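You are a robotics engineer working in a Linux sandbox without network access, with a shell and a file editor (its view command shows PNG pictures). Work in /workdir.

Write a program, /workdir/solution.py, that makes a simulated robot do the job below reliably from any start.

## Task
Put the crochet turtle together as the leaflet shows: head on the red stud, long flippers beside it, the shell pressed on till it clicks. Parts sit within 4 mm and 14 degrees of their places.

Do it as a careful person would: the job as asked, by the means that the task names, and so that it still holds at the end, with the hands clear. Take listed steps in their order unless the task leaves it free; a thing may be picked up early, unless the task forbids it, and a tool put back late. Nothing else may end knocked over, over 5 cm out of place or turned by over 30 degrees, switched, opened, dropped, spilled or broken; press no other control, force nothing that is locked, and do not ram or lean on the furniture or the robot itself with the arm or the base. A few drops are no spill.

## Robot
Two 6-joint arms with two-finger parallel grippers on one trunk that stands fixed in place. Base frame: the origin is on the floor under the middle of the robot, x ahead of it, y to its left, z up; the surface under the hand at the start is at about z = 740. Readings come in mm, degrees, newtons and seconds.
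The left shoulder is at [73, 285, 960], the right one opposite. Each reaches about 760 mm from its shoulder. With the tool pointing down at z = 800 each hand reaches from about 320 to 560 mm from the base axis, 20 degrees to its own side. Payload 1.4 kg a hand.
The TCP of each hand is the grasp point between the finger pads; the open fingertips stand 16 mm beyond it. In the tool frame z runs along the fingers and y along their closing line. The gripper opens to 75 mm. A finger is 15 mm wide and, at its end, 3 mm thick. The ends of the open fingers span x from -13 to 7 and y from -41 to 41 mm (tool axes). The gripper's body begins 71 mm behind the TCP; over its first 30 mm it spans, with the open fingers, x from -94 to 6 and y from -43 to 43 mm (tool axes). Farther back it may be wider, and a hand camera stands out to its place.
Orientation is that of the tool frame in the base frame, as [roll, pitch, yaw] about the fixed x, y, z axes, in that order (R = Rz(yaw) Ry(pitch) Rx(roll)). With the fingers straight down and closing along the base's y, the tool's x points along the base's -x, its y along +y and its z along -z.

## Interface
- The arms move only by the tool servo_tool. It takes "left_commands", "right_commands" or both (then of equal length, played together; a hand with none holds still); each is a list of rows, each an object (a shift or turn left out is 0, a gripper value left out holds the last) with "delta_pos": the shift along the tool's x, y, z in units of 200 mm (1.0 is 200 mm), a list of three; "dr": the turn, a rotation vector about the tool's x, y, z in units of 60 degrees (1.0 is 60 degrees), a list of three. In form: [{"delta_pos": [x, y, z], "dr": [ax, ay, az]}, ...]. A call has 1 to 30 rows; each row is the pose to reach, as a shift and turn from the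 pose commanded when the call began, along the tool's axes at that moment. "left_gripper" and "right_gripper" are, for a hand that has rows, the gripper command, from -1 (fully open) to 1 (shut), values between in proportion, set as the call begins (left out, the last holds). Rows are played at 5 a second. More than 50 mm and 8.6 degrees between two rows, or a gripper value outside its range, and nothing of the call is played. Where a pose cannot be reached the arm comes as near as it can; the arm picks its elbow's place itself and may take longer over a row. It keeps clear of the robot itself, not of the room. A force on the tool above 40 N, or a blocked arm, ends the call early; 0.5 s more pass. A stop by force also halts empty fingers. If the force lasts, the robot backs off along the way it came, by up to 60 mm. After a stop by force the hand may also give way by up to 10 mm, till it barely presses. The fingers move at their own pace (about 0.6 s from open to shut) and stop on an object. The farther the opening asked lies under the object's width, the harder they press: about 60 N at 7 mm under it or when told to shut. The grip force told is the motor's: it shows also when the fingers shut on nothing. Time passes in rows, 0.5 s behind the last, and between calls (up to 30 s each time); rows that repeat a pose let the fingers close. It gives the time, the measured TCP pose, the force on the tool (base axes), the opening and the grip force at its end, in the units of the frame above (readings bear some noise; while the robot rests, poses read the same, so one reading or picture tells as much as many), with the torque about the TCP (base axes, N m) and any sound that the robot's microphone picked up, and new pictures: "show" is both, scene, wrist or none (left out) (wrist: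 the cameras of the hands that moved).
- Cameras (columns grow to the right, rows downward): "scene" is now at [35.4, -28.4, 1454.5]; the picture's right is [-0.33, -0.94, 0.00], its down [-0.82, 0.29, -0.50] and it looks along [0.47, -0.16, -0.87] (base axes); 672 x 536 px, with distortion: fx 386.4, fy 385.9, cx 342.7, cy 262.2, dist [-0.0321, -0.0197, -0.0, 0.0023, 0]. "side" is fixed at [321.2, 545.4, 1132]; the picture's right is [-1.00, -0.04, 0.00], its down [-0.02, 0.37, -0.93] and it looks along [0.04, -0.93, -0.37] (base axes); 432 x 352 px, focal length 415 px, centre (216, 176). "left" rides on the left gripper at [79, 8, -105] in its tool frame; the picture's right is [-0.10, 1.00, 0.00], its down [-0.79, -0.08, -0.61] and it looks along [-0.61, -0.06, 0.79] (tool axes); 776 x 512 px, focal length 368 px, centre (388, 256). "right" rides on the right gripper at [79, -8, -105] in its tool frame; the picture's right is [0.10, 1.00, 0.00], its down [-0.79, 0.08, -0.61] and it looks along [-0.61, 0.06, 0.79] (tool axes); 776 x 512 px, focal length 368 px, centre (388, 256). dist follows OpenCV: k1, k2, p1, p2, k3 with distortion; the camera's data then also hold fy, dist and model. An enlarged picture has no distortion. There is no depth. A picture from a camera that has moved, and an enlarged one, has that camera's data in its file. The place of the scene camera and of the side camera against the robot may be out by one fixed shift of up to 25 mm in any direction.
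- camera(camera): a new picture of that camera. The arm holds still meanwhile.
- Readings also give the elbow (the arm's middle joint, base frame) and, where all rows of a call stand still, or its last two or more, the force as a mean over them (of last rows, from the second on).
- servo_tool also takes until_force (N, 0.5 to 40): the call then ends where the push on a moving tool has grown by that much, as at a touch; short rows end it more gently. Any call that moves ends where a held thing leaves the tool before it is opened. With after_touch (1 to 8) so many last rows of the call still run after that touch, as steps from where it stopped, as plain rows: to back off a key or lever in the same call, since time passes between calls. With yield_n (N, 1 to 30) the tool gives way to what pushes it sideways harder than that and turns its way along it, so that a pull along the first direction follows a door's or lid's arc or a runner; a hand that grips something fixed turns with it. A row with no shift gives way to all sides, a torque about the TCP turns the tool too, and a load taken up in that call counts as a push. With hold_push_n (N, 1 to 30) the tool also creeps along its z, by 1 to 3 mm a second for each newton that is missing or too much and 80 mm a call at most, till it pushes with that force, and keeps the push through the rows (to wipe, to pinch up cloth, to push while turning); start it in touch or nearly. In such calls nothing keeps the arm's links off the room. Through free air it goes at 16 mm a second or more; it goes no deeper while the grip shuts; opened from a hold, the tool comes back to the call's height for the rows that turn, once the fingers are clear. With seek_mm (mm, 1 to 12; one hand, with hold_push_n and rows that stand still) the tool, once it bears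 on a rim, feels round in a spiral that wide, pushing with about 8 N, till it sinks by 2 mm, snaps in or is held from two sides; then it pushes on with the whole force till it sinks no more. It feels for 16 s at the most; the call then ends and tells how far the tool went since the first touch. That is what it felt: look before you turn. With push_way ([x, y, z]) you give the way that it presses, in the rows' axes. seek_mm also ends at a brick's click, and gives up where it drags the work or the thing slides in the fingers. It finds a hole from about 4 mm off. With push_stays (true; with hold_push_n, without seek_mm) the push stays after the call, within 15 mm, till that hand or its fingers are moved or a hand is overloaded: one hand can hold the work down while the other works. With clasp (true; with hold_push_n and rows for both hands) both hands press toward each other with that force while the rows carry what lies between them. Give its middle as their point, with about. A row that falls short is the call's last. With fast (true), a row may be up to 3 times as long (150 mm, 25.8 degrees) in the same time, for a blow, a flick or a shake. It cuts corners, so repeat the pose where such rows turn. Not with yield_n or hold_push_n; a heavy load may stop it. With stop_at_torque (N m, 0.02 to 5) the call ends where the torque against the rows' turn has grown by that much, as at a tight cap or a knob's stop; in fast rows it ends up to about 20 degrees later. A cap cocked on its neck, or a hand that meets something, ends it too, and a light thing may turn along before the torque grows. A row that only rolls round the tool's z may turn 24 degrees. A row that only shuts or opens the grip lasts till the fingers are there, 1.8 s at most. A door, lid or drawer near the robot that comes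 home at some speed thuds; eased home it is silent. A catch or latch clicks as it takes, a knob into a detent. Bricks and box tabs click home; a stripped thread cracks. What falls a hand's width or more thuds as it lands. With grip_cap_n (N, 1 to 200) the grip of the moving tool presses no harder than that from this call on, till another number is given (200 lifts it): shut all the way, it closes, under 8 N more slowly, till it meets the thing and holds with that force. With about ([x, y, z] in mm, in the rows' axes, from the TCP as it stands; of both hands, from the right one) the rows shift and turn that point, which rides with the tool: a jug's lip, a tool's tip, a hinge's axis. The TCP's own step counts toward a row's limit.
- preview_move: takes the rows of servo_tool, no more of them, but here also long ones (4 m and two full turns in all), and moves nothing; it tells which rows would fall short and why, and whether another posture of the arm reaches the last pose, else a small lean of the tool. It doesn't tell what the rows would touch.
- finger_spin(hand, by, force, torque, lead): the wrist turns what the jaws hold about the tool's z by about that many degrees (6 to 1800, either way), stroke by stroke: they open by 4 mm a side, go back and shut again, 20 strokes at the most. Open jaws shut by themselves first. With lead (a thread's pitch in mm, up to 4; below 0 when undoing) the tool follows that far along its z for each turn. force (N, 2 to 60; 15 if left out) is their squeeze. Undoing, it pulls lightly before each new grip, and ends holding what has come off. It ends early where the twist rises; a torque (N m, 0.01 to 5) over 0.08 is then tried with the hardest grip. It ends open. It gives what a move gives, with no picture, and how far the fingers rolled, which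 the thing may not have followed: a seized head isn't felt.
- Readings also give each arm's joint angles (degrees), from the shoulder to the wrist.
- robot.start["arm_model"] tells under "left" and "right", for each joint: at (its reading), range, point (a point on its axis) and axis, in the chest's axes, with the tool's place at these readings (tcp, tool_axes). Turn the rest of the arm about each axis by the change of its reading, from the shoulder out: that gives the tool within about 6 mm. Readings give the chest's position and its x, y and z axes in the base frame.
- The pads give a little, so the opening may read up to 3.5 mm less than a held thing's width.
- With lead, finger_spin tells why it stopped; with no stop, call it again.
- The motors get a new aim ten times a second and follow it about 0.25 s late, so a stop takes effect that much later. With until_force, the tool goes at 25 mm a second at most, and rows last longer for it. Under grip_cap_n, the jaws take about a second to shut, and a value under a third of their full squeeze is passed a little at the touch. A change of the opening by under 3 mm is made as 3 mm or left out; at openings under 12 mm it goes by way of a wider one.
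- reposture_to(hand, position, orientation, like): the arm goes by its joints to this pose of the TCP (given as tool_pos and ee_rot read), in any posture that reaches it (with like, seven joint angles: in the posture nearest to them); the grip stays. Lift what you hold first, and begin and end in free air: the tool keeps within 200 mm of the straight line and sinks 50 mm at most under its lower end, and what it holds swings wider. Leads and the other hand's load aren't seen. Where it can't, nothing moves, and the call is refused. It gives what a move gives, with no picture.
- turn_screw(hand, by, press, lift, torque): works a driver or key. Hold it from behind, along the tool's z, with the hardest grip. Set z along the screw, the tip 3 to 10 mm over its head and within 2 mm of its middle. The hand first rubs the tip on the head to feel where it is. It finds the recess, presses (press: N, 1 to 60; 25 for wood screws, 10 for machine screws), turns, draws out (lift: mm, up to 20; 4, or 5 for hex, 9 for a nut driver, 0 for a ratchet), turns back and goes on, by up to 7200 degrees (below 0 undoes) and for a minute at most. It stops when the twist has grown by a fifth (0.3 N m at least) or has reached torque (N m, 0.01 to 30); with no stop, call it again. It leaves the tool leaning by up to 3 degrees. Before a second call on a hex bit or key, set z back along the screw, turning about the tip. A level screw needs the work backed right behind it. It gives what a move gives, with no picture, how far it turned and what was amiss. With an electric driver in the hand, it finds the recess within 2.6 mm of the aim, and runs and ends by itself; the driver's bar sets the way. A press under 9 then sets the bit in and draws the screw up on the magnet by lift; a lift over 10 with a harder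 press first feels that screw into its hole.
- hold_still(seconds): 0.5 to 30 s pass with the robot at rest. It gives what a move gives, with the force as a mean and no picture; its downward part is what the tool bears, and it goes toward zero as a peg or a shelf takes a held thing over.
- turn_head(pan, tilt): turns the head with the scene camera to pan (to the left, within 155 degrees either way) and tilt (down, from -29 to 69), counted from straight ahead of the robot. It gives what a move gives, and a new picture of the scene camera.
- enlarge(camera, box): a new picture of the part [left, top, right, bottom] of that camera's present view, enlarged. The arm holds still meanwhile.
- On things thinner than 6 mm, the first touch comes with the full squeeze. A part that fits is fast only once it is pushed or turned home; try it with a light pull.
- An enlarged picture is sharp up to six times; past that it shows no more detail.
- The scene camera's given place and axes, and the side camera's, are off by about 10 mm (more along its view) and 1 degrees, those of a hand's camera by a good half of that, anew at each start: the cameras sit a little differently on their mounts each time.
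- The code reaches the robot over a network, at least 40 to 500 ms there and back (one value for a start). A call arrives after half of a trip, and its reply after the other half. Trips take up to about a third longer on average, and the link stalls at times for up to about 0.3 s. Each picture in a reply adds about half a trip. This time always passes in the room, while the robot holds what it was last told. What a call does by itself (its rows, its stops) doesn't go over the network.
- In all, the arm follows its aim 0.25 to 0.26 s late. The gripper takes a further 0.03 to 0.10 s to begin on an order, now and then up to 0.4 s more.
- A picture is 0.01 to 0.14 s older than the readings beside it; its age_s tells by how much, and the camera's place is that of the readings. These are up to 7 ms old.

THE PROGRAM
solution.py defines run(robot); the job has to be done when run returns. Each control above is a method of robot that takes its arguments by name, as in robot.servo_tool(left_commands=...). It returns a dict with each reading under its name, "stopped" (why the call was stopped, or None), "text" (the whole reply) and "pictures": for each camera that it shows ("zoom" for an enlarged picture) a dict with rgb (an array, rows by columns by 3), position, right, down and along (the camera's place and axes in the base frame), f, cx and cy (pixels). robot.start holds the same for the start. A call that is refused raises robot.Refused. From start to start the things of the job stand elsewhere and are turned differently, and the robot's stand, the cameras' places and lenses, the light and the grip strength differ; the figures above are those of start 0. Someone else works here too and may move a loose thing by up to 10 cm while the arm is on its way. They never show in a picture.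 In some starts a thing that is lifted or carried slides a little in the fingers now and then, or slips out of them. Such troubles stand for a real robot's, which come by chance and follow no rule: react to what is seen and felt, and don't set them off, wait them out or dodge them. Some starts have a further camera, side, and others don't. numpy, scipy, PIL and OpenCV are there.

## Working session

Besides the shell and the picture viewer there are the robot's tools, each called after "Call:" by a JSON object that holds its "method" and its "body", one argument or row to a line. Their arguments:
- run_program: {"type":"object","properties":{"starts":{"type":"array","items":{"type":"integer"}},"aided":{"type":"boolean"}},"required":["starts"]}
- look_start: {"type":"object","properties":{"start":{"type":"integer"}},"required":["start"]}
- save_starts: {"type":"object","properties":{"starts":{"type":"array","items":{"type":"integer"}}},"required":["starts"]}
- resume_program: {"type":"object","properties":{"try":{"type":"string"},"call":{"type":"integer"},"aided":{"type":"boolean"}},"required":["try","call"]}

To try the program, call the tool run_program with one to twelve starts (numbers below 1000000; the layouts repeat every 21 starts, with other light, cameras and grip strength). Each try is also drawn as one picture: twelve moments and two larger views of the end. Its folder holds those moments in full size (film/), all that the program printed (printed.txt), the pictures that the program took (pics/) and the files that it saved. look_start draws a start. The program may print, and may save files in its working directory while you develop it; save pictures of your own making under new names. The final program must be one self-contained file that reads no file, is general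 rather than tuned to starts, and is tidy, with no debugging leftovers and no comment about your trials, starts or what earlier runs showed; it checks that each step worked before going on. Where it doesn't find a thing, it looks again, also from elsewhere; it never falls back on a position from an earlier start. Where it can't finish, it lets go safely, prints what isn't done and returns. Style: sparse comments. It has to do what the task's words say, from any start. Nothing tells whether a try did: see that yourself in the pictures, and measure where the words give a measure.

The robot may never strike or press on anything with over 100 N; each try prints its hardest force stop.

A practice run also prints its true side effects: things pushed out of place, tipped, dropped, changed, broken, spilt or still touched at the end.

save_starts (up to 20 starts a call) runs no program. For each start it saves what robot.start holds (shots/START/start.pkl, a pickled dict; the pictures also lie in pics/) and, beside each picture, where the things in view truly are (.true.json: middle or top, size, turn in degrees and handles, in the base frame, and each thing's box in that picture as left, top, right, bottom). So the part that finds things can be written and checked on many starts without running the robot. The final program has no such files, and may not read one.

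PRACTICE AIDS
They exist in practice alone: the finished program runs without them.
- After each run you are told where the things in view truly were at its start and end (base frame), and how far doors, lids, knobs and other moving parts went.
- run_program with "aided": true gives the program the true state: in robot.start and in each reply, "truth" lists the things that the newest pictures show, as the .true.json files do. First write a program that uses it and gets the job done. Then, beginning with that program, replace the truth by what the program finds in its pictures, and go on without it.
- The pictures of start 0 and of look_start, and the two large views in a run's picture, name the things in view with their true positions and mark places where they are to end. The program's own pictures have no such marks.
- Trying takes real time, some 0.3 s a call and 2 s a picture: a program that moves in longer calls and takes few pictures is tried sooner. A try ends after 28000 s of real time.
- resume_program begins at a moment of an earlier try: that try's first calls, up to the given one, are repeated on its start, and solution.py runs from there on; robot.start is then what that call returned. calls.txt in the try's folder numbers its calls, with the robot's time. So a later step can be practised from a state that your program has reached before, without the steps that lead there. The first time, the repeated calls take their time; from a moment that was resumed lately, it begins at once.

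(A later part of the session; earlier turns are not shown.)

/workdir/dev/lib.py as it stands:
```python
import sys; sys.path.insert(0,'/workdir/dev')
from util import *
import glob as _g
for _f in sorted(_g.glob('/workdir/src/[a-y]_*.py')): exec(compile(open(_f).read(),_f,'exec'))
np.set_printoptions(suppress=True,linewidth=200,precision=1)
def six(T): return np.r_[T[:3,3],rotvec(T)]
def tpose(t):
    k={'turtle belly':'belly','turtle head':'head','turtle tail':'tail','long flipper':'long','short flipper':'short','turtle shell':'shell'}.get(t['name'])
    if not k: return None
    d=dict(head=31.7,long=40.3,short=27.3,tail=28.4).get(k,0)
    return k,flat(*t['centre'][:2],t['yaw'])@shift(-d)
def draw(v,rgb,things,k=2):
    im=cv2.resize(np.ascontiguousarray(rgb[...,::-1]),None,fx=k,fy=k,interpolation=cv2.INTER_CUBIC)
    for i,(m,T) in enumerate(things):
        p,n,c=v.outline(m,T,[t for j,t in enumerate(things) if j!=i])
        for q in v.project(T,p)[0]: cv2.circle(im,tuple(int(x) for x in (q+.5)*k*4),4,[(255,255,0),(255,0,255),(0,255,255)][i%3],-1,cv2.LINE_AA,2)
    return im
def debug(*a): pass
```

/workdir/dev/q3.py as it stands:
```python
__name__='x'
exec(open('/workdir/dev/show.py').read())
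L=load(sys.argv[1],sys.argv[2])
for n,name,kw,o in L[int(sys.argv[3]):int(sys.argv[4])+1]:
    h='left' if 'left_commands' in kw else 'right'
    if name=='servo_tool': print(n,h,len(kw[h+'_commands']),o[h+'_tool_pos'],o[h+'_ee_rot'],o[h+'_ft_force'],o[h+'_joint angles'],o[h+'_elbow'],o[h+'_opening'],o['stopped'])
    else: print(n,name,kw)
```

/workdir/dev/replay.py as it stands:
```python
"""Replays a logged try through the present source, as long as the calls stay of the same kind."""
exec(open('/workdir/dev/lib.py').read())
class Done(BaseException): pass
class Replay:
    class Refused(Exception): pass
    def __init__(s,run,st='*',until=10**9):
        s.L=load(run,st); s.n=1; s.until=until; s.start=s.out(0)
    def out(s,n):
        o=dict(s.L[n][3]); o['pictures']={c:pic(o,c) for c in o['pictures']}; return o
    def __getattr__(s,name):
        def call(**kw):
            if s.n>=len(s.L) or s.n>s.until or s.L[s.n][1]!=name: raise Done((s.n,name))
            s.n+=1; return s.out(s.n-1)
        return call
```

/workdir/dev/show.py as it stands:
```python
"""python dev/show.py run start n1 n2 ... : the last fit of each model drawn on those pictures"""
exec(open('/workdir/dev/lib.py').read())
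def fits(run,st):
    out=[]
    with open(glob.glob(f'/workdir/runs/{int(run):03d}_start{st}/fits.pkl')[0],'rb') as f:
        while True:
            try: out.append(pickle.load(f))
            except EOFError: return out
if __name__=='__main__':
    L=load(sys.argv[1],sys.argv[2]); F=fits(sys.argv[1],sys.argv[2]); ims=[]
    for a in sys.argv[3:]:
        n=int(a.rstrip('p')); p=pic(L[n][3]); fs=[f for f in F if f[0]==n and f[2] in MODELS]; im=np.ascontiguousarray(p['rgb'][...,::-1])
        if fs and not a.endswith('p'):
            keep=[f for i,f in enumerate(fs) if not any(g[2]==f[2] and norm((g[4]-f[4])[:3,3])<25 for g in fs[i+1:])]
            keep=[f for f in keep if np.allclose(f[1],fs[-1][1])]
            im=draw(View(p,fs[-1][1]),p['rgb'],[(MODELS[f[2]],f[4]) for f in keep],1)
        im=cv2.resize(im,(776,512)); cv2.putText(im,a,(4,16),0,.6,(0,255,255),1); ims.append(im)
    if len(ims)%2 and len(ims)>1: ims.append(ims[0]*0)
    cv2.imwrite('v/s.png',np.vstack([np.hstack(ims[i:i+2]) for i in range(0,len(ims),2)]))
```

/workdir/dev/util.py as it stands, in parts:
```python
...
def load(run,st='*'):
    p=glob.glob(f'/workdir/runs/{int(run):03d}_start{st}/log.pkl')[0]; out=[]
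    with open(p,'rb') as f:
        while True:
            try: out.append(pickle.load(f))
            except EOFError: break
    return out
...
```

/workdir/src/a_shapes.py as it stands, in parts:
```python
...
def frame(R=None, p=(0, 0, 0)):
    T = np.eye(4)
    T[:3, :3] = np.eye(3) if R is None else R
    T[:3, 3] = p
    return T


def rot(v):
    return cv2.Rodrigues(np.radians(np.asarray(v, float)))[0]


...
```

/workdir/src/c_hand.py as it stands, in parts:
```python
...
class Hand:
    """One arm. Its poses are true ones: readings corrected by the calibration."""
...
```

```bash
cd /workdir && awk -F'[][]' '$2>=88 && $2<=109' runs/015_start48/printed.txt | cut -c1-200; grep -E 'inspect' runs/015_start48/printed.txt; awk -F'[][]' '$2>=276 && $2<=319' runs/015_start48/printed.txt | grep -v load | cut -c1-200;  export OMP_NUM_THREADS=1 OPENBLAS_NUM_THREADS=1; python dev/q3.py 15 48 88 106
```

```text
[88] survey [('belly', [395.0, -59.0], -89), ('shell', [456.0, -358.0], 0), ('long', [409.0, -204.0], -178), ('short', [474.0, 92.0], -114), ('short', [292.0, -37.0], 113), ('long', [218.0, 119.0], 33
[88] seat costs [[inf, 0.0, 0.4, inf, inf], [0.0, inf, inf, 0.0, 0.0]]
[88] MOVE right ('long', 0, 0, 0) [394.9 -58.6] -89 ('long', 54)
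[88]  travel right 1 0 3
[91]  sight right long 0.87 [ 3.2  2.1  4.8 -0.6  0.4  5.1] z 4.8 tilt 0.8
[93]  sight right long 0.86 [ 0.3 -0.2 -0.3  0.4 -0.4 -0. ] z 3.4 tilt 0.1
[94] SHORT out of reach, approached as far as the arm can: row 1 (row 1: the arm can't take that pose from this posture; short by 4.0 mm and 0.0 degrees)
[95] SHORT out of reach, approached as far as the arm can: row 2 (row 2: joint 4 at its end (1 is at the shoulder); short by 5.0 mm and 0.0 degrees)
[97]  at grasp [-0.   0.3 -0.7  0.1  0.1 -0. ] [0.5, 0.0, 1.1]
[98]  gripped 30.9 [ 0.1 -0.1 -0.3  0.3  0.5 -0.1]
[100]    load 0.86 [-1.3 -0.2 -1.   2.   0.3 -0.1] 30.9
[100]  travel right 10 -9.3 19
[101] SHORT out of reach, approached as far as the arm can: row 1 (row 1: the arm can't take that pose from this posture; short by 10.0 mm and 1.0 degrees)
[102]  travel right 10 -25.0 -5
[102]  travel right 10 -25.0 -5
[103]  travel right 10 -25.0 -5
[103]  travel right 10 -25.0 -5
[105] SHORT out of reach, approached as far as the arm can: row 4 (row 4: joint 4 at its end (1 is at the shoulder); short by 9.0 mm and 0.0 degrees)
[105]  travel right 1 0 30
[109] survey [('belly', [395.0, -58.0], -89), ('shell', [456.0, -356.0], 0), ('short', [475.0, 93.0], -114), ('long', [217.0, 119.0], 32), ('long', [409.0, -203.0], -178), ('short', [293.0, -36.0], 11
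[109] seat costs [[inf, 0.0, 0.4, inf, inf], [0.7, inf, inf, 0.0, 0.0]]
[109] MOVE right ('long', 0, 0, 0) [395.4 -57.5] -89 ('long', 54)
[109]  travel right 1 0 3
[85]  inspect ('head', 0) 0.73 0.51 [ 0.6 -0.4 -1.2  1.  -0.2 -0.6]
[147]  inspect ('long', 54) 0.73 0.60 [-0.3  0.4  1.  -1.9  0.9 -1.3]
[212]  inspect ('long', -54) 0.69 0.65 [-0.2 -0.6  0.9  1.2  0.9  1.3]
[242]  inspect ('short', 130) 0.69 0.61 [ 0.2  0.2 -0.1 -0.7  0.5  1.6]
[272]  inspect ('short', -130) 0.73 0.72 [-0.5 -0.4  1.6  0.3 -0.6  0.4]
[315]  inspect ('tail', 180) 0.67 0.81 [-0.9  0.2  0.1 -0.9  0.9 -3. ]
[323]  inspect ('head', 0) 0.67 0.40 [-1.3  0.2  0.4 -0.5 -1.3 -3.9]
[323]  inspect ('long', 54) 0.67 0.75 [-1.3 -0.2  1.5  0.7  0.6 -1.4]
[323]  inspect ('long', -54) 0.67 0.73 [-0.4  0.3  0.8  0.3 -0.  -3.9]
[323]  inspect ('short', 130) 0.67 0.72 [-0.4 -0.1  0.8  1.  -0.2 -2.7]
[323]  inspect ('short', -130) 0.67 0.81 [ 0.   0.2  0.2  1.7 -0.1 -9. ]
[323]  inspect ('tail', 180) 0.67 0.74 [-0.7  0.4 -0.5  0.4 -1.1 -3.3]
[354]  inspect ('short', -130) 0.70 0.72 [ 0.  -0.8  0.7 -0.4  0.8  0.7]
[362]  inspect ('head', 0) 0.67 0.41 [-1.7  0.6 -0.9 -1.   0.  -3.5]
[362]  inspect ('long', 54) 0.67 0.75 [-1.5 -0.6  2.1  1.3  0.8 -0.8]
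[362]  inspect ('long', -54) 0.67 0.76 [-0.3  0.2  1.1 -0.7 -0.2 -5.6]
[362]  inspect ('short', 130) 0.67 0.70 [-0.5 -0.2  1.   1.1 -0.3 -2.7]
[362]  inspect ('short', -130) 0.67 0.80 [ 0.1  0.2  0.7  2.   0.4 -0.5]
[362]  inspect ('tail', 180) 0.67 0.84 [-0.6  0.  -0.6  0.7 -0.6 -4.2]
[390]  inspect ('long', -54) 0.70 0.53 [-0.6 -0.3  1.  -0.5  1.2  0.3]
[398]  inspect ('head', 0) 0.67 0.54 [-1.   0.5  1.5 -0.5 -1.7 -3.5]
[398]  inspect ('long', 54) 0.67 0.75 [-1.2 -0.3  1.4  2.   0.5 -0.1]
[398]  inspect ('long', -54) 0.67 0.71 [ 0.  -0.1  0.4 -0.6  0.3 -0.3]
[398]  inspect ('short', 130) 0.67 0.69 [-0.8 -0.4  0.6  0.8 -0.3 -1.6]
[398]  inspect ('short', -130) 0.67 0.71 [-0.4  0.6 -0.6  1.2 -0.4  1.3]
[398]  inspect ('tail', 180) 0.67 0.75 [-0.7  0.2 -0.7  0.4 -1.2 -3.1]
[276] survey [('belly', [394.0, -55.0], -89), ('shell', [455.0, -355.0], 0), ('tail', [355.0, 78.0], 147)] [('head', 0), ('long', 54), ('long', -54), ('short', 130), ('short', -130)]
[276] seat costs [[inf], [0.0]]
[276] MOVE right ('tail', 0, 0, 0) [394.4 -55.2] -89 ('tail', 180)
[276]  travel right 1 0 19
[279]  sight right tail 0.88 [ 1.2 -4.   3.3  0.1  0.6  0.4] z 3.3 tilt 0.6
[281]  sight right tail 0.9 [ 0.3  0.2 -0.7  0.3 -0.2 -0. ] z 2.5 tilt 0.6
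[283]  at grasp [-0.4 -0.9 -0.1  0.3 -0.  -0.2] [1.0, 1.6, 0.0]
[284]  gripped 19.8 [-0.4 -1.9 -0.9  0.3 -0.  -0.4]
[286]  travel right 3 0 15
[289]   see 0.82 eye [ 3.6  1.2 36.9  0.9  1.3  0.2] belly [ 1.6  0.8 -1.5 -0.3  0.9  0.1]
[293]   see 0.84 eye [-0.4  0.2 16.7  1.3  0.3 -0.6] belly [-0.8  0.9  0.8  0.2  0.2  0.2]
[294]    step [ 0.3 -0.5 15.1] [2.9, 3.6, -0.2]
[295]    step [ 0.8  1.  13.5] [-0.2, -0.3, -0.1]
[296]    step [ 1.   0.2 11.5] [3.8, 3.9, 1.5]
[297]    step [ 0.2  0.6 11.3] [2.4, 2.0, 0.9]
[298]   see 0.88 eye [ 1.1 -1.4 12.6  1.1 -0.2 -0.7] belly [ 0.3 -1.3 -1.1 -0.1 -0.1 -0. ]
[299]    step [ 1.1  1.  12.6] [1.1, 3.0, 2.3]
[300]    step [ 1.1  0.9 12.6] [2.6, 3.4, 1.8]
[301]    step [ 0.8  0.8 12.5] [3.3, 3.5, 2.0]
[302]    step [ 0.6  0.5 12.3] [0.6, 0.8, 1.8]
[303]   see 0.88 eye [ 0.8 -1.2 12.8  0.4 -0.4 -0.7] belly [ 0.2 -0.6 -0.  -0.1 -0.1  0.1]
[304]    step [ 1.   0.5 12.7] [2.7, 2.7, 1.5]
[305]    step [ 1.1  0.2 12.4] [2.3, 2.9, 2.5]
[306]    step [ 1.   0.1 12.4] [2.2, 2.1, 2.2]
[307]    step [ 0.6  0.2 12.7] [7.5, 8.3, 0.3]
[308]   see 0.87 eye [ 0.5 -0.9 12.7 -0.1 -0.3 -0.8] belly [ 0.1 -0.4  0.3 -0.   0.   0. ]
[309]    step [-3.5 -3.   8.2] [0.6, 1.0, 1.8]
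[310]    step [-3.7 -3.1  5.5] [-2.0, -2.1, -0.4]
[311]   see 0.87 eye [-1.4  0.7  6.1  1.1  1.1 -2.8] belly [ 1.6 -1.8 -0.1  0.  -0.1  2. ]
[315]  inspect ('tail', 180) 0.67 0.81 [-0.9  0.2  0.1 -0.9  0.9 -3. ]
[315]  travel right 1 0 31
[319] survey [('belly', [393.0, -58.0], -86), ('shell', [456.0, -354.0], 0)] [('head', 0), ('long', 54), ('long', -54), ('short', 130), ('short', -130), ('tail', 180)]
[319] MOVE right ('shell', 0, 0, 0) [393.  -58.4] 40 shell
[319]  travel right 1 0 22
88 enlarge {'camera': 'scene', 'box': [71, 178, 387, 430]}
89 right 22 [272.3, 121.6, 827.9] [179.8, 1.3, -149.4] [-2.9, -5.6, -1.2] [60.8, 62.0, 0.0, 45.2, 71.7, 90.5, 30.2] [184.1, -79.0, 1084.0] 54.9 None
90 right 3 [255.0, 141.5, 817.7] [-179.4, -0.3, -148.3] [-0.8, -2.4, 0.4] [63.6, 71.5, 0.0, 29.1, 80.0, 90.4, 31.8] [180.0, -57.9, 1044.0] 54.9 None
91 enlarge {'camera': 'right', 'box': [172, 0, 631, 303]}
92 right 5 [255.7, 141.6, 788.7] [-178.7, -1.8, -143.2] [2.1, 3.9, -3.0] [63.8, 79.5, 0.0, 19.9, 82.8, 90.4, 27.0] [183.0, -49.1, 1008.1] 45.9 None
93 enlarge {'camera': 'right', 'box': [199, 33, 639, 323]}
94 right 3 [254.9, 141.4, 787.9] [-178.6, -1.9, -143.1] [1.0, 1.7, 0.0] [63.9, 79.5, 0.0, 19.9, 82.9, 90.4, 27.0] [183.0, -49.1, 1008.1] 45.9 None
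95 right 3 [257.5, 147.1, 798.2] [-179.4, -0.4, -143.0] [-1.2, -3.2, 1.9] [63.9, 80.0, 0.0, 16.5, 84.2, 90.4, 27.0] [182.9, -48.0, 1006.0] 45.9 None
96 right 7 [254.5, 145.3, 768.3] [-178.8, -1.0, -143.0] [-0.6, -0.7, 0.6] [64.3, 78.5, 0.0, 26.3, 76.6, 90.6, 27.3] [181.0, -49.0, 1013.0] 45.9 None
97 right 2 [255.9, 147.8, 766.2] [-178.9, -0.8, -143.0] [0.5, 0.0, 1.1] [64.2, 80.9, 0.0, 21.9, 78.4, 90.6, 27.3] [182.1, -47.1, 1002.0] 45.9 None
98 right 7 [256.1, 147.5, 765.9] [-178.7, -1.2, -142.9] [-0.8, -2.9, 1.5] [64.2, 83.2, 0.0, 17.3, 81.0, 90.6, 27.1] [182.8, -46.1, 991.0] 30.9 None
99 right 5 [254.5, 145.2, 783.5] [-178.6, -1.4, -142.8] [0.7, 2.0, -1.0] [64.2, 82.3, 0.0, 15.2, 84.4, 90.6, 27.0] [182.0, -46.1, 995.1] 30.9 None
100 enlarge {'camera': 'right', 'box': [153, 16, 671, 359]}
101 right 4 [254.5, 145.0, 783.3] [-178.6, -1.4, -142.8] [0.7, 1.8, -2.3] [64.2, 82.3, 0.0, 15.2, 84.4, 90.6, 27.0] [182.0, -46.1, 995.1] 30.9 None
102 right 4 [254.4, 145.0, 783.4] [-178.5, -1.4, -142.8] [0.5, 0.7, -1.0] [64.2, 82.3, 0.0, 15.2, 84.4, 90.6, 27.0] [182.0, -46.1, 995.1] 30.9 None
103 right 4 [254.4, 144.9, 783.4] [-178.5, -1.4, -142.8] [-0.5, 1.4, -2.0] [64.2, 82.3, 0.0, 15.2, 84.4, 90.6, 27.0] [182.0, -46.1, 995.1] 30.9 None
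104 right 3 [254.5, 144.9, 783.4] [-178.4, -1.4, -142.8] [0.2, 0.8, -1.1] [64.3, 82.3, 0.0, 15.3, 84.4, 90.8, 27.0] [182.0, -46.1, 995.1] 45.9 None
105 right 6 [253.0, 143.3, 815.8] [-178.8, -0.7, -142.9] [-0.5, -2.6, 0.2] [64.3, 77.9, 0.0, 16.7, 86.6, 90.7, 27.2] [181.0, -48.8, 1015.0] 45.9 None
106 right 22 [331.2, -285.7, 1110.0] [178.1, 46.5, 179.3] [-2.2, 2.2, -4.7] [3.1, -26.7, 0.0, 104.3, 55.9, 90.9, 2.6] [-38.9, -304.9, 1196.1] 75.0 None
```

```bash
cd /workdir && awk -F'[][]' '$2>=385 && $2<=492' runs/015_start20/printed.txt | awk -F'[][]' '$2<=454 || $2>=485' | cut -c1-160
```

```text
[385] survey [('belly', [376.0, -19.0], -24), ('shell', [479.0, -350.0], 0)] [('head', 0), ('long', 54), ('long', -54), ('short', 130), ('short', -130), ('tail'
[385] MOVE right ('shell', 0, 0, 0) [376.4 -19.3] 40 shell
[385]  travel right 1 0 19
[387]  sight right belly 0.63 [4.4 2.  0.2 0.2 0.8 0.1] z 0.3 tilt 0.7
[389]  inspect ('head', 0) 0.70 0.56 [ 0.4 -0.3 -0.  -1.6  0.3 -0.2]
[389]  inspect ('long', 54) 0.70 0.68 [-1.  -0.   1.1 -1.1  0.3 -0.5]
[389]  inspect ('long', -54) 0.70 0.84 [-0.6  0.4 -0.4 -0.8 -0.3  0.6]
[389]  inspect ('short', 130) 0.70 0.76 [-0.2  0.7  0.6  0.4  0.2  0.2]
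[389]  inspect ('short', -130) 0.70 0.59 [ 0.4  0.5 -0.   0.2 -0.3 -0.6]
[389]  inspect ('tail', 180) 0.70 0.80 [ 0.5  0.5  0.5  1.2  1.4 -0.9]
[389]  travel right 1 0 19
[391]  sight right shell 0.71 [ 1.1 -5.3  0.5 -0.2  0.2 -6.4] z 0.5 tilt 0.3
[393]  sight right shell 0.68 [ 0.2 -0.5 -0.9  0.1  0.  -0.6] z -0.4 tilt 0.3
[396]  at grasp [-0.2 -0.6 -0.6 -0.1 -0.2 -0.3] [0.2, -0.1, 0.8]
[397]  gripped 26.6 [ 0.3 -0.7  1.2 -0.2 -0.2 -0.3]
[399]    load 0.71 [-0.6 -0.7 -0.2  0.2  0.2 -0.3] 26.6
[399]  travel right 4 0 19
[403]    load 0.62 [ 0.2  0.1 -0.4 -0.  -0.2 -0.4] 26.6
[403]   shell 0.77 belly [-0.4 -0.6  0.  -0.  -0.   0. ] rel [ 0.7 -3.8 58.7 -0.8 -0.5 63. ]
[406]    load 0.61 [-0.   0.   0.   0.2  0.1 -0.2] 26.6
[406]   shell 0.75 belly [-0.1  0.5 -0.1  0.1  0.   0. ] rel [-0.9 -0.1 40.4 -1.   0.5 63.5]
[407]    step [ 0.2  1.  39.6] [-0.8, -0.3, 0.8]
[408]    step [ 1.3  1.1 35.6] [-0.8, 0.3, -0.4]
[409]    step [ 1.5  1.2 35.3] [2.9, 1.7, 3.3]
[410]    step [ 1.   1.4 35.2] [1.7, 0.9, 3.0]
[411]    load 0.56 [ 0.1  0.1 -0.1  0.1 -0.3 -0.3] 26.6
[411]   shell 0.74 belly [ 0.3 -0.1 -0.2  0.   0.  -0. ] rel [-0.2  2.3 35.3 -0.3 -0.5 63.3]
[412]    step [ 1.5  1.1 35.2] [1.1, 3.3, 2.6]
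[413]    step [ 1.5  0.8 35.2] [2.4, 3.1, 3.9]
[414]    step [ 1.2  0.9 35.4] [1.5, 1.7, 3.4]
[415]    step [ 1.   1.  35.3] [2.9, 2.4, 4.7]
[416]    load 0.56 [ 0.   0.  -0.   0.1 -0.1 -0.2] 26.6
[416]   shell 0.76 belly [ 0.4 -0.6 -0.1 -0.1  0.  -0.1] rel [-0.2  2.1 35.4  0.7 -1.7 63.2]
[417]    step [ 0.5  1.6 35.6] [3.1, 2.2, 4.3]
[418]    step [ 0.9  0.5 35.4] [2.4, 1.5, 4.1]
[419]    step [ 1.   0.4 35.3] [1.4, 1.9, 3.8]
[420]    step [ 0.6  0.8 35.3] [1.2, 1.8, 4.3]
[421]    load 0.54 [-0.1 -0.   0.1 -0.2  0.1 -0.2] 26.6
[421]   shell 0.76 belly [ 0.2 -0.7 -0.1 -0.1  0.   0. ] rel [-0.4  1.7 35.6  0.9 -2.4 63.1]
[422]    step [-3.1 -1.9 30.4] [1.4, 0.8, 0.5]
[423]    load 0.56 [-0.  -0.   0.  -0.   0.1 -0.1] 26.6
[423]   shell 0.45 belly [-1.2 -0.  -0.6  0.1 -0.   0.1] rel [-1.2 -2.8 31.1  0.3 -1.8 62.8]
[424]    step [-2.8 -3.1 29.5] [-1.1, -1.2, 0.3]
[425]    load 0.57 [ 0.  -0.  -0.   0.  -0.1 -0.2] 26.6
[425]   shell 0.41 belly [-0.3  0.1 -0.2 -0.   0.  -0. ] rel [-1.2 -3.8 29.7  0.2 -1.7 62.7]
[426]    step [-2.  -3.6 26. ] [-1.8, -1.8, -0.6]
[427]    load 0.56 [-0.  -0.   0.  -0.   0.1  0.1] 26.6
[427]   shell 0.37 belly [ 0.5  0.4 -0.3  0.  -0.1 -0.1] rel [-1.1 -4.4 26.3 -0.3 -0.8 62.8]
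[428]    step [-2.4 -3.8 25.9] [-2.0, -2.1, -0.1]
[429]    load 0.55 [-0.   0.   0.   0.1  0.  -0.1] 26.6
[429]   shell 0.38 belly [ 0.5  0.6 -0.8 -0.1 -0.2 -0.3] rel [-1.4 -4.9 26.7 -0.2 -0.3 63. ]
[429]  MISSED
[434]    load 0.57 [ 0.3  0.  -0.2 -0.1 -0.7 -0.2] 26.6
[434]   shell 0.27 belly [0.2 0.4 0.2 0.1 0.1 0. ] rel [-0.3  0.2 40.4 -0.2 -0.8 63.7]
[435]  travel right 5 0 21
[439]    load 0.7 [-0.4  0.   0.4  0.3  0.7  0. ] 26.6
[441]  set down [-0.2 -0.8  0.2  0.1  0.   0. ] [0.6, 0.0, -0.2]
[443]  travel right 1 0 30
[446] survey [('belly', [374.0, -23.0], -23), ('shell', [481.0, -353.0], 0)] [('head', 0), ('long', 54), ('long', -54), ('short', 130), ('short', -130), ('tail'
[446] MOVE right ('shell', 340, 0, 0) [374.  -23.1] 60 shell
[446]  travel right 1 0 20
[448]  sight right belly 0.61 [ 3.3  3.5  0.5  0.   0.5 -0.1] z 0.6 tilt 0.4
[450]  inspect ('head', 0) 0.68 0.60 [ 0.3  0.5 -0.2 -1.6  0.3  2.8]
[450]  inspect ('long', 54) 0.68 0.68 [-1.  -0.2  1.4 -0.9  0.4 -0.3]
[450]  inspect ('long', -54) 0.68 0.83 [-0.9  0.2 -0.9 -0.2 -0.3  4.3]
[450]  inspect ('short', 130) 0.68 0.74 [ 0.1 -0.   0.1  0.4 -0.3 -4.8]
[450]  inspect ('short', -130) 0.68 0.62 [-0.3  0.3  1.6  1.3 -0.6 -0.4]
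[450]  inspect ('tail', 180) 0.68 0.82 [-0.8  0.4  0.5  1.   1.4 -5.7]
[450]  travel right 1 0 30
[454] survey [('belly', [376.0, -27.0], -24), ('shell', [483.0, -357.0], 0), ('tail', [338.0, -11.0], 152)] [('head', 0), ('long', 54), ('long', -54), ('short',
[454] seat costs [[inf], [0.0]]
[454] MOVE right ('tail', 0, 0, 0) [375.8 -26.9] -24 ('tail', 180)
[454]  travel right 1 0 24
[485] survey [('belly', [376.0, -22.0], -23), ('shell', [483.0, -351.0], 0)] [('head', 0), ('long', 54), ('long', -54), ('short', 130), ('short', -130), ('tail'
[485] MOVE right ('shell', 20, 0, 0) [376.1 -22.2] 20 shell
[485]  travel right 1 0 19
[487]  sight right belly 0.65 [2.7 1.3 0.4 0.  0.5 0.2] z 0.5 tilt 0.4
[489]  inspect ('head', 0) 0.69 0.58 [ 0.2  0.5 -0.2 -1.9  0.1  2.5]
[489]  inspect ('long', 54) 0.69 0.66 [-1.   0.   1.5 -0.8  0.5 -0.9]
[489]  inspect ('long', -54) 0.69 0.86 [-0.9  0.1 -0.6 -0.5 -0.1  3.9]
[489]  inspect ('short', 130) 0.69 0.73 [ 0.3 -0.2 -0.3  0.8 -0.5 -6.1]
[489]  inspect ('short', -130) 0.69 0.63 [-0.1  0.1  2.   1.3 -0.7 -1.8]
[489]  inspect ('tail', 180) 0.69 0.76 [ 0.   0.1  0.8  1.2  1.7 -1.1]
[489]  travel right 1 0 30
[492] survey [('belly', [377.0, -22.0], -23), ('shell', [484.0, -351.0], 0), ('short', [365.0, 17.0], 102)] [('head', 0), ('long', 54), ('long', -54), ('short',
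[492] seat costs [[inf], [0.0]]
[492] MOVE right ('short', 0, 0, 0) [376.9 -22.2] -23 ('short', 130)
[492]  travel right 1 0 16
```

```bash
cd /workdir && export OMP_NUM_THREADS=1 OPENBLAS_NUM_THREADS=1 && cat dev/hy2.py && cat > dev/hy3.py <<'E'
__name__='x'
exec(open('/workdir/dev/show.py').read())
import types
np.set_printoptions(precision=2,floatmode='fixed',sign=' ')
def rd(o,h): return frame(Rotation.from_euler("xyz", o[h + "_ee_rot"], degrees=True).as_matrix(), o[h + "_tool_pos"])
def series(run,st):
    L=load(run,st); S=dict(L[0][3]); S['pictures']={c:pic(S,c) for c in S['pictures']}
    H={h:Hand(types.SimpleNamespace(start=S),h) for h in('left','right')}; aim={h:rd(S,h) for h in H}; last={h:rd(S,h) for h in H}; out=[]
    for n,name,kw,o in L:
        if name!='servo_tool': continue
        h='left' if 'left_commands' in kw else 'right'; r=kw[h+'_commands'][-1]; a0=aim[h]
        aim[h]=a0@frame(rot(np.array(r['dr'])*60),np.array(r['delta_pos'])*200); R=rd(o,h)
        J=H[h].joints
        out.append(dict(n=n,h=h,rows=len(kw[h+'_commands']),dc=J(aim[h])-J(a0),dq=J(R)-J(last[h]),lead=J(aim[h])-J(R),q=J(R),R=R,aim=aim[h],f=o[h+'_ft_force'],dp=(R-last[h])[:3,3],da=(aim[h]-a0)[:3,3],ja=np.array(o[h+'_joint angles'])[[0,1,3,4,5,6]]))
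        if o['stopped'] or 'out of reach' in o['text']: aim[h]=R
        last[h]=R
    return out
if len(sys.argv)>4:
    for d in series(sys.argv[1],sys.argv[2]):
        if int(sys.argv[3])<=d['n']<=int(sys.argv[4]): print(d['n'],d['h'][0],d['rows'],'dc',d['dc'][:4],'dq',d['dq'][:4],'lead',d['lead'][:5],'dp',d['dp'],'q',d['q'][:4].round())
E
python dev/hy3.py 15 20 400 434; python dev/hy3.py 15 20 553 578
```

```text
exec(open('/workdir/dev/replay.py').read())
def track(run,st='*'):
    rb=Replay(run,st); H={n:Hand(rb,n) for n in('left','right')}; out=[]
    for n,name,kw,o in rb.L[1:]:
        if name!='servo_tool': continue
        hn='left' if 'left_commands' in kw else 'right'; h=H[hn]; r=kw[hn+'_commands'][-1]
        a0,r0=h.aim,h.read
        h.note(o); h.aim=h.read if o['stopped'] else h.aim@frame(rot(np.array(r['dr'])*60),np.array(r['delta_pos'])*200)
        J=h.joints
        out.append(dict(n=n,hand=hn,rows=len(kw[hn+'_commands']),da=J(h.aim)-J(a0),dr=J(h.read)-J(r0),lead=J(h.aim)-J(h.read),q=J(h.read),dA=(h.aim-a0)[:3,3],dR=(h.read-r0)[:3,3],t=o['time'],F=o[hn+'_ft_force'],aim=h.aim,read=h.read))
    return out
if __name__=='__main__':
    f=lambda v,p=2:' '.join('%*.*f'%(p+3,p,x) for x in v)
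    for d in track(sys.argv[1],sys.argv[2]):
        if int(sys.argv[3])<=d['n']<=int(sys.argv[4]): print('%3d %s %2d'%(d['n'],d['hand'][0],d['rows']),'da',f(d['da']),'| dr',f(d['dr']),'| lead',f(d['lead']),'|',f(d['dA'],1),'>',f(d['dR'],1))
400 r 3 dc [ 0.03 -1.42 -1.92  3.81] dq [-0.02 -1.21 -2.13  4.12] lead [ 0.01 -0.31 -0.56  0.10 -0.29] dp [-3.30 -0.60 19.40] q [-7.00 51.00 51.00 80.00]
401 r 22 dc [ 42.13 -11.55  16.12  -5.50] dq [ 41.70 -12.22  16.35  -5.65] lead [ 0.44  0.36 -0.79  0.25 -0.26] dp [-101.80  272.90   20.70] q [ 35.00  39.00  67.00  75.00]
402 r 5 dc [  5.69   9.73 -17.03   7.30] dq [  5.94   9.00 -16.08   6.99] lead [ 0.19  1.09 -1.74  0.56 -0.36] dp [  4.20  55.60   1.90] q [ 41.00  48.00  51.00  82.00]
404 r 5 dc [ 0.22  1.87  0.46 -2.24] dq [ 0.38  2.81 -0.69 -1.43] lead [ 0.02  0.14 -0.58 -0.24 -0.46] dp [  0.70   5.20 -18.40] q [ 41.00  51.00  51.00  80.00]
405 r 2 dc [-0.09  0.03 -0.04  0.00] dq [-0.04 -0.02  0.01  0.01] lead [-0.02  0.19 -0.63 -0.25 -0.46] dp [ 0.20 -0.30  0.10] q [ 41.00  51.00  51.00  80.00]
407 r 2 dc [-0.04  0.36  0.16 -0.52] dq [ 0.05  0.13 -0.09 -0.24] lead [-0.11  0.42 -0.38 -0.53 -0.47] dp [ 0.70  1.00 -0.80] q [ 41.00  51.00  50.00  80.00]
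408 r 2 dc [-0.08 -0.01  0.84 -0.82] dq [-0.08  0.35  0.27 -0.72] lead [-0.11  0.06  0.19 -0.63 -0.47] dp [ 1.10  0.10 -4.00] q [ 41.00  51.00  51.00  79.00]
409 r 2 dc [ 0.00 -0.26  1.29 -1.03] dq [-0.01 -0.36  0.67 -0.61] lead [-0.10  0.16  0.81 -1.05 -0.48] dp [ 0.00 -0.10 -0.30] q [ 41.00  51.00  51.00  79.00]
410 r 2 dc [ 0.01 -0.46  1.05 -0.59] dq [ 0.06 -0.48  0.87 -0.69] lead [-0.15  0.18  0.99 -0.95 -0.48] dp [-0.70  0.00 -0.20] q [ 41.00  50.00  52.00  78.00]
412 r 2 dc [-0.09 -0.46  0.95 -0.50] dq [-0.15 -0.58  1.00 -0.82] lead [-0.09  0.30  0.94 -0.62 -0.39] dp [ 0.30 -1.00 -0.10] q [ 41.00  50.00  53.00  77.00]
413 r 2 dc [ 0.01 -0.44  0.92 -0.48] dq [-0.03 -0.46  0.81 -0.65] lead [-0.05  0.32  1.05 -0.45 -0.39] dp [-0.20 -0.50 -0.10] q [ 41.00  49.00  54.00  77.00]
414 r 2 dc [ 0.05 -0.38  0.81 -0.43] dq [ 0.03 -0.47  0.75 -0.58] lead [-0.04  0.41  1.11 -0.30 -0.39] dp [-0.50 -0.10  0.20] q [ 41.00  49.00  55.00  76.00]
415 r 2 dc [ 0.01 -0.34  0.73 -0.39] dq [ 0.02 -0.42  0.75 -0.63] lead [-0.05  0.49  1.09 -0.06 -0.40] dp [-0.40 -0.10 -0.20] q [ 41.00  48.00  56.00  75.00]
417 r 2 dc [-0.07 -0.56  1.13 -0.57] dq [ 0.03 -0.76  1.27 -1.01] lead [-0.15  0.70  0.95  0.37 -0.40] dp [-0.70 -0.40  0.10] q [ 41.00  48.00  57.00  74.00]
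418 r 2 dc [-0.20 -0.26  0.59 -0.33] dq [-0.14 -0.37  0.67 -0.51] lead [-0.22  0.80  0.87  0.55 -0.40] dp [ 0.20 -1.20 -0.20] q [ 41.00  47.00  58.00  74.00]
419 r 2 dc [-0.01  0.02  0.07 -0.10] dq [-0.02  0.01  0.01 -0.02] lead [-0.21  0.82  0.93  0.47 -0.40] dp [ 0.10 -0.10 -0.10] q [ 41.00  47.00  58.00  74.00]
420 r 2 dc [ 0.14 -0.08  0.27 -0.19] dq [ 0.08 -0.01  0.02 -0.01] lead [-0.15  0.74  1.19  0.29 -0.40] dp [-0.40  0.40  0.00] q [ 41.00  47.00  58.00  74.00]
422 r 2 dc [ 0.01 -0.46  0.96 -0.49] dq [ 0.04 -0.07  1.42 -0.75] lead [-0.18  0.35  0.72  0.55 -0.50] dp [-3.30 -2.80 -5.10] q [ 41.00  47.00  59.00  73.00]
424 r 2 dc [-0.00  0.58 -0.92  0.35] dq [-0.01  0.26 -0.06  0.10] lead [-0.18  0.67 -0.14  0.80 -0.49] dp [-0.50 -0.50 -1.50] q [ 41.00  47.00  59.00  73.00]
426 r 2 dc [ 0.03  0.73 -1.20  0.48] dq [-0.08  1.22 -1.22  0.71] lead [-0.08  0.18 -0.12  0.56 -0.49] dp [ 1.00  0.10 -3.60] q [ 41.00  49.00  58.00  74.00]
428 r 2 dc [ 0.03  0.74 -1.23  0.49] dq [-0.01  0.60 -0.95  0.75] lead [-0.04  0.31 -0.40  0.31 -0.48] dp [ 0.50  0.30 -0.30] q [ 41.00  49.00  57.00  75.00]
430 r 5 dc [ 0.00 -0.80 -1.36  2.16] dq [ 0.05 -0.02 -1.26  1.78] lead [-0.09 -0.47 -0.50  0.69 -0.47] dp [-0.80 -0.10  5.90] q [ 41.00  49.00  55.00  76.00]
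431 r 4 dc [ 0.17  0.67 -3.47  2.53] dq [ 0.17  0.22 -3.90  3.38] lead [-0.09 -0.02 -0.07 -0.16 -0.36] dp [  3.50   4.40  14.80] q [ 41.00  49.00  52.00  80.00]
432 r 3 dc [-0.06  0.37  0.70 -1.06] dq [ 0.00  0.59  0.00 -0.40] lead [-0.15 -0.25  0.63 -0.83 -0.36] dp [ 0.30  0.30 -4.50] q [ 41.00  50.00  52.00  79.00]
433 r 2 dc [-0.06  0.13  0.28 -0.41] dq [-0.08 -0.03  0.50 -0.57] lead [-0.13 -0.08  0.41 -0.67 -0.36] dp [ 0.40 -0.60 -2.00] q [ 41.00  50.00  52.00  79.00]
553 r 3 dc [ 0.02 -0.84 -2.99  4.72] dq [-0.07 -1.43 -1.84  3.75] lead [ 0.06 -0.14 -0.88  0.54 -0.41] dp [-2.80 -1.20 19.30] q [-11.00  50.00  53.00  80.00]
554 r 22 dc [ 39.92 -19.16  28.57 -10.26] dq [ 40.26 -19.65  28.16  -9.87] lead [-0.27  0.35 -0.46  0.15 -0.25] dp [-122.10  226.50   21.80] q [ 30.00  30.00  81.00  70.00]
555 r 8 dc [ 11.12  17.27 -29.25  11.98] dq [ 10.68  17.09 -28.69  11.69] lead [ 0.17  0.52 -1.02  0.44 -0.16] dp [20.20 99.70 -0.20] q [ 40.00  48.00  52.00  81.00]
557 r 4 dc [ 0.43  1.15  1.49 -2.68] dq [ 0.40  1.45  0.54 -1.89] lead [ 0.20  0.23 -0.07 -0.35 -0.21] dp [ -0.20   3.90 -13.50] q [ 41.00  49.00  53.00  80.00]
558 r 2 dc [ 0.05  0.01  0.71 -0.72] dq [ 0.00  0.03  0.99 -0.92] lead [ 0.24  0.21 -0.35 -0.15 -0.21] dp [-1.00 -0.80 -4.40] q [ 41.00  49.00  54.00  79.00]
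560 r 2 dc [ 0.06  0.27 -0.54  0.28] dq [ 0.08  0.26 -0.35  0.19] lead [ 0.22  0.22 -0.54 -0.07 -0.20] dp [-0.10  0.80 -0.40] q [ 41.00  49.00  53.00  79.00]
561 r 2 dc [-0.01  0.18 -0.45  0.28] dq [ 0.01  0.02 -0.03  0.01] lead [ 0.21  0.38 -0.96  0.20 -0.20] dp [ 0.00  0.10  0.00] q [ 41.00  49.00  53.00  79.00]
562 r 2 dc [-0.01  0.16 -0.43  0.27] dq [ 0.02  0.20 -0.54  0.24] lead [ 0.17  0.34 -0.86  0.22 -0.20] dp [ 0.90  1.00  0.70] q [ 41.00  49.00  53.00  79.00]
564 r 2 dc [-0.03 -0.31  0.55 -0.24] dq [ 0.01 -0.02  0.51 -0.20] lead [ 0.13  0.05 -0.82  0.18 -0.19] dp [-1.40 -1.10 -1.80] q [ 41.00  49.00  53.00  79.00]
566 r 2 dc [-0.06  0.58 -0.24 -0.34] dq [ 0.03 -0.00  0.08 -0.17] lead [ 0.04  0.63 -1.14  0.02 -0.19] dp [ 0.10  0.40 -0.40] q [ 41.00  49.00  53.00  79.00]
567 r 2 dc [-0.09  0.47 -0.05 -0.42] dq [ 0.00  0.46  0.04 -0.40] lead [-0.05  0.64 -1.23 -0.00 -0.29] dp [ 0.50  0.10 -3.70] q [ 41.00  50.00  53.00  78.00]
568 r 2 dc [-0.05  0.30 -0.10 -0.20] dq [-0.05  0.29 -0.40  0.21] lead [-0.04  0.65 -0.93 -0.41 -0.38] dp [ 0.80 -0.10 -0.50] q [ 41.00  50.00  53.00  79.00]
569 r 2 dc [ 0.04  0.09 -0.06 -0.04] dq [ 0.01  0.31 -0.16 -0.06] lead [-0.02  0.43 -0.83 -0.39 -0.38] dp [ 0.20  0.30 -1.70] q [ 41.00  51.00  53.00  78.00]
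571 r 2 dc [-0.03  0.10 -0.07 -0.03] dq [ 0.01  0.00 -0.00  0.00] lead [-0.06  0.53 -0.90 -0.43 -0.38] dp [ 0.00  0.00  0.00] q [ 41.00  51.00  53.00  78.00]
572 r 2 dc [-0.03  0.10 -0.07 -0.03] dq [ 0.05  0.30 -0.24  0.05] lead [-0.15  0.33 -0.72 -0.51 -0.37] dp [ 0.00  0.60 -1.20] q [ 41.00  51.00  53.00  78.00]
574 r 3 dc [-0.02  0.25  0.47 -0.72] dq [-0.12  0.13  0.32 -0.45] lead [-0.05  0.45 -0.57 -0.78 -0.37] dp [ 0.50 -0.70 -2.40] q [ 41.00  51.00  53.00  78.00]
575 r 3 dc [ 0.06  0.28  0.41 -0.70] dq [ 0.05  0.32  0.33 -0.64] lead [-0.04  0.42 -0.48 -0.84 -0.47] dp [ 0.10  0.20 -3.90] q [ 41.00  51.00  53.00  77.00]
576 r 3 dc [ 0.00  0.42  0.63 -1.05] dq [ 0.04  0.11 -0.01 -0.10] lead [-0.08  0.73  0.15 -1.79 -0.47] dp [ 0.00  0.30 -0.80] q [ 41.00  51.00  53.00  77.00]
577 r 3 dc [ 0.00  0.45  0.58 -1.03] dq [-0.05 -0.10  0.32 -0.33] lead [-0.03  1.28  0.41 -2.49 -0.48] dp [ 0.10 -0.30 -0.70] q [ 41.00  51.00  54.00  77.00]
578 r 3 dc [ 0.00  0.47  0.54 -1.01] dq [-0.05 -0.08  0.32 -0.24] lead [ 0.01  1.83  0.64 -3.27 -0.38] dp [-0.30 -0.40 -0.70] q [ 41.00  51.00  54.00  77.00]
```

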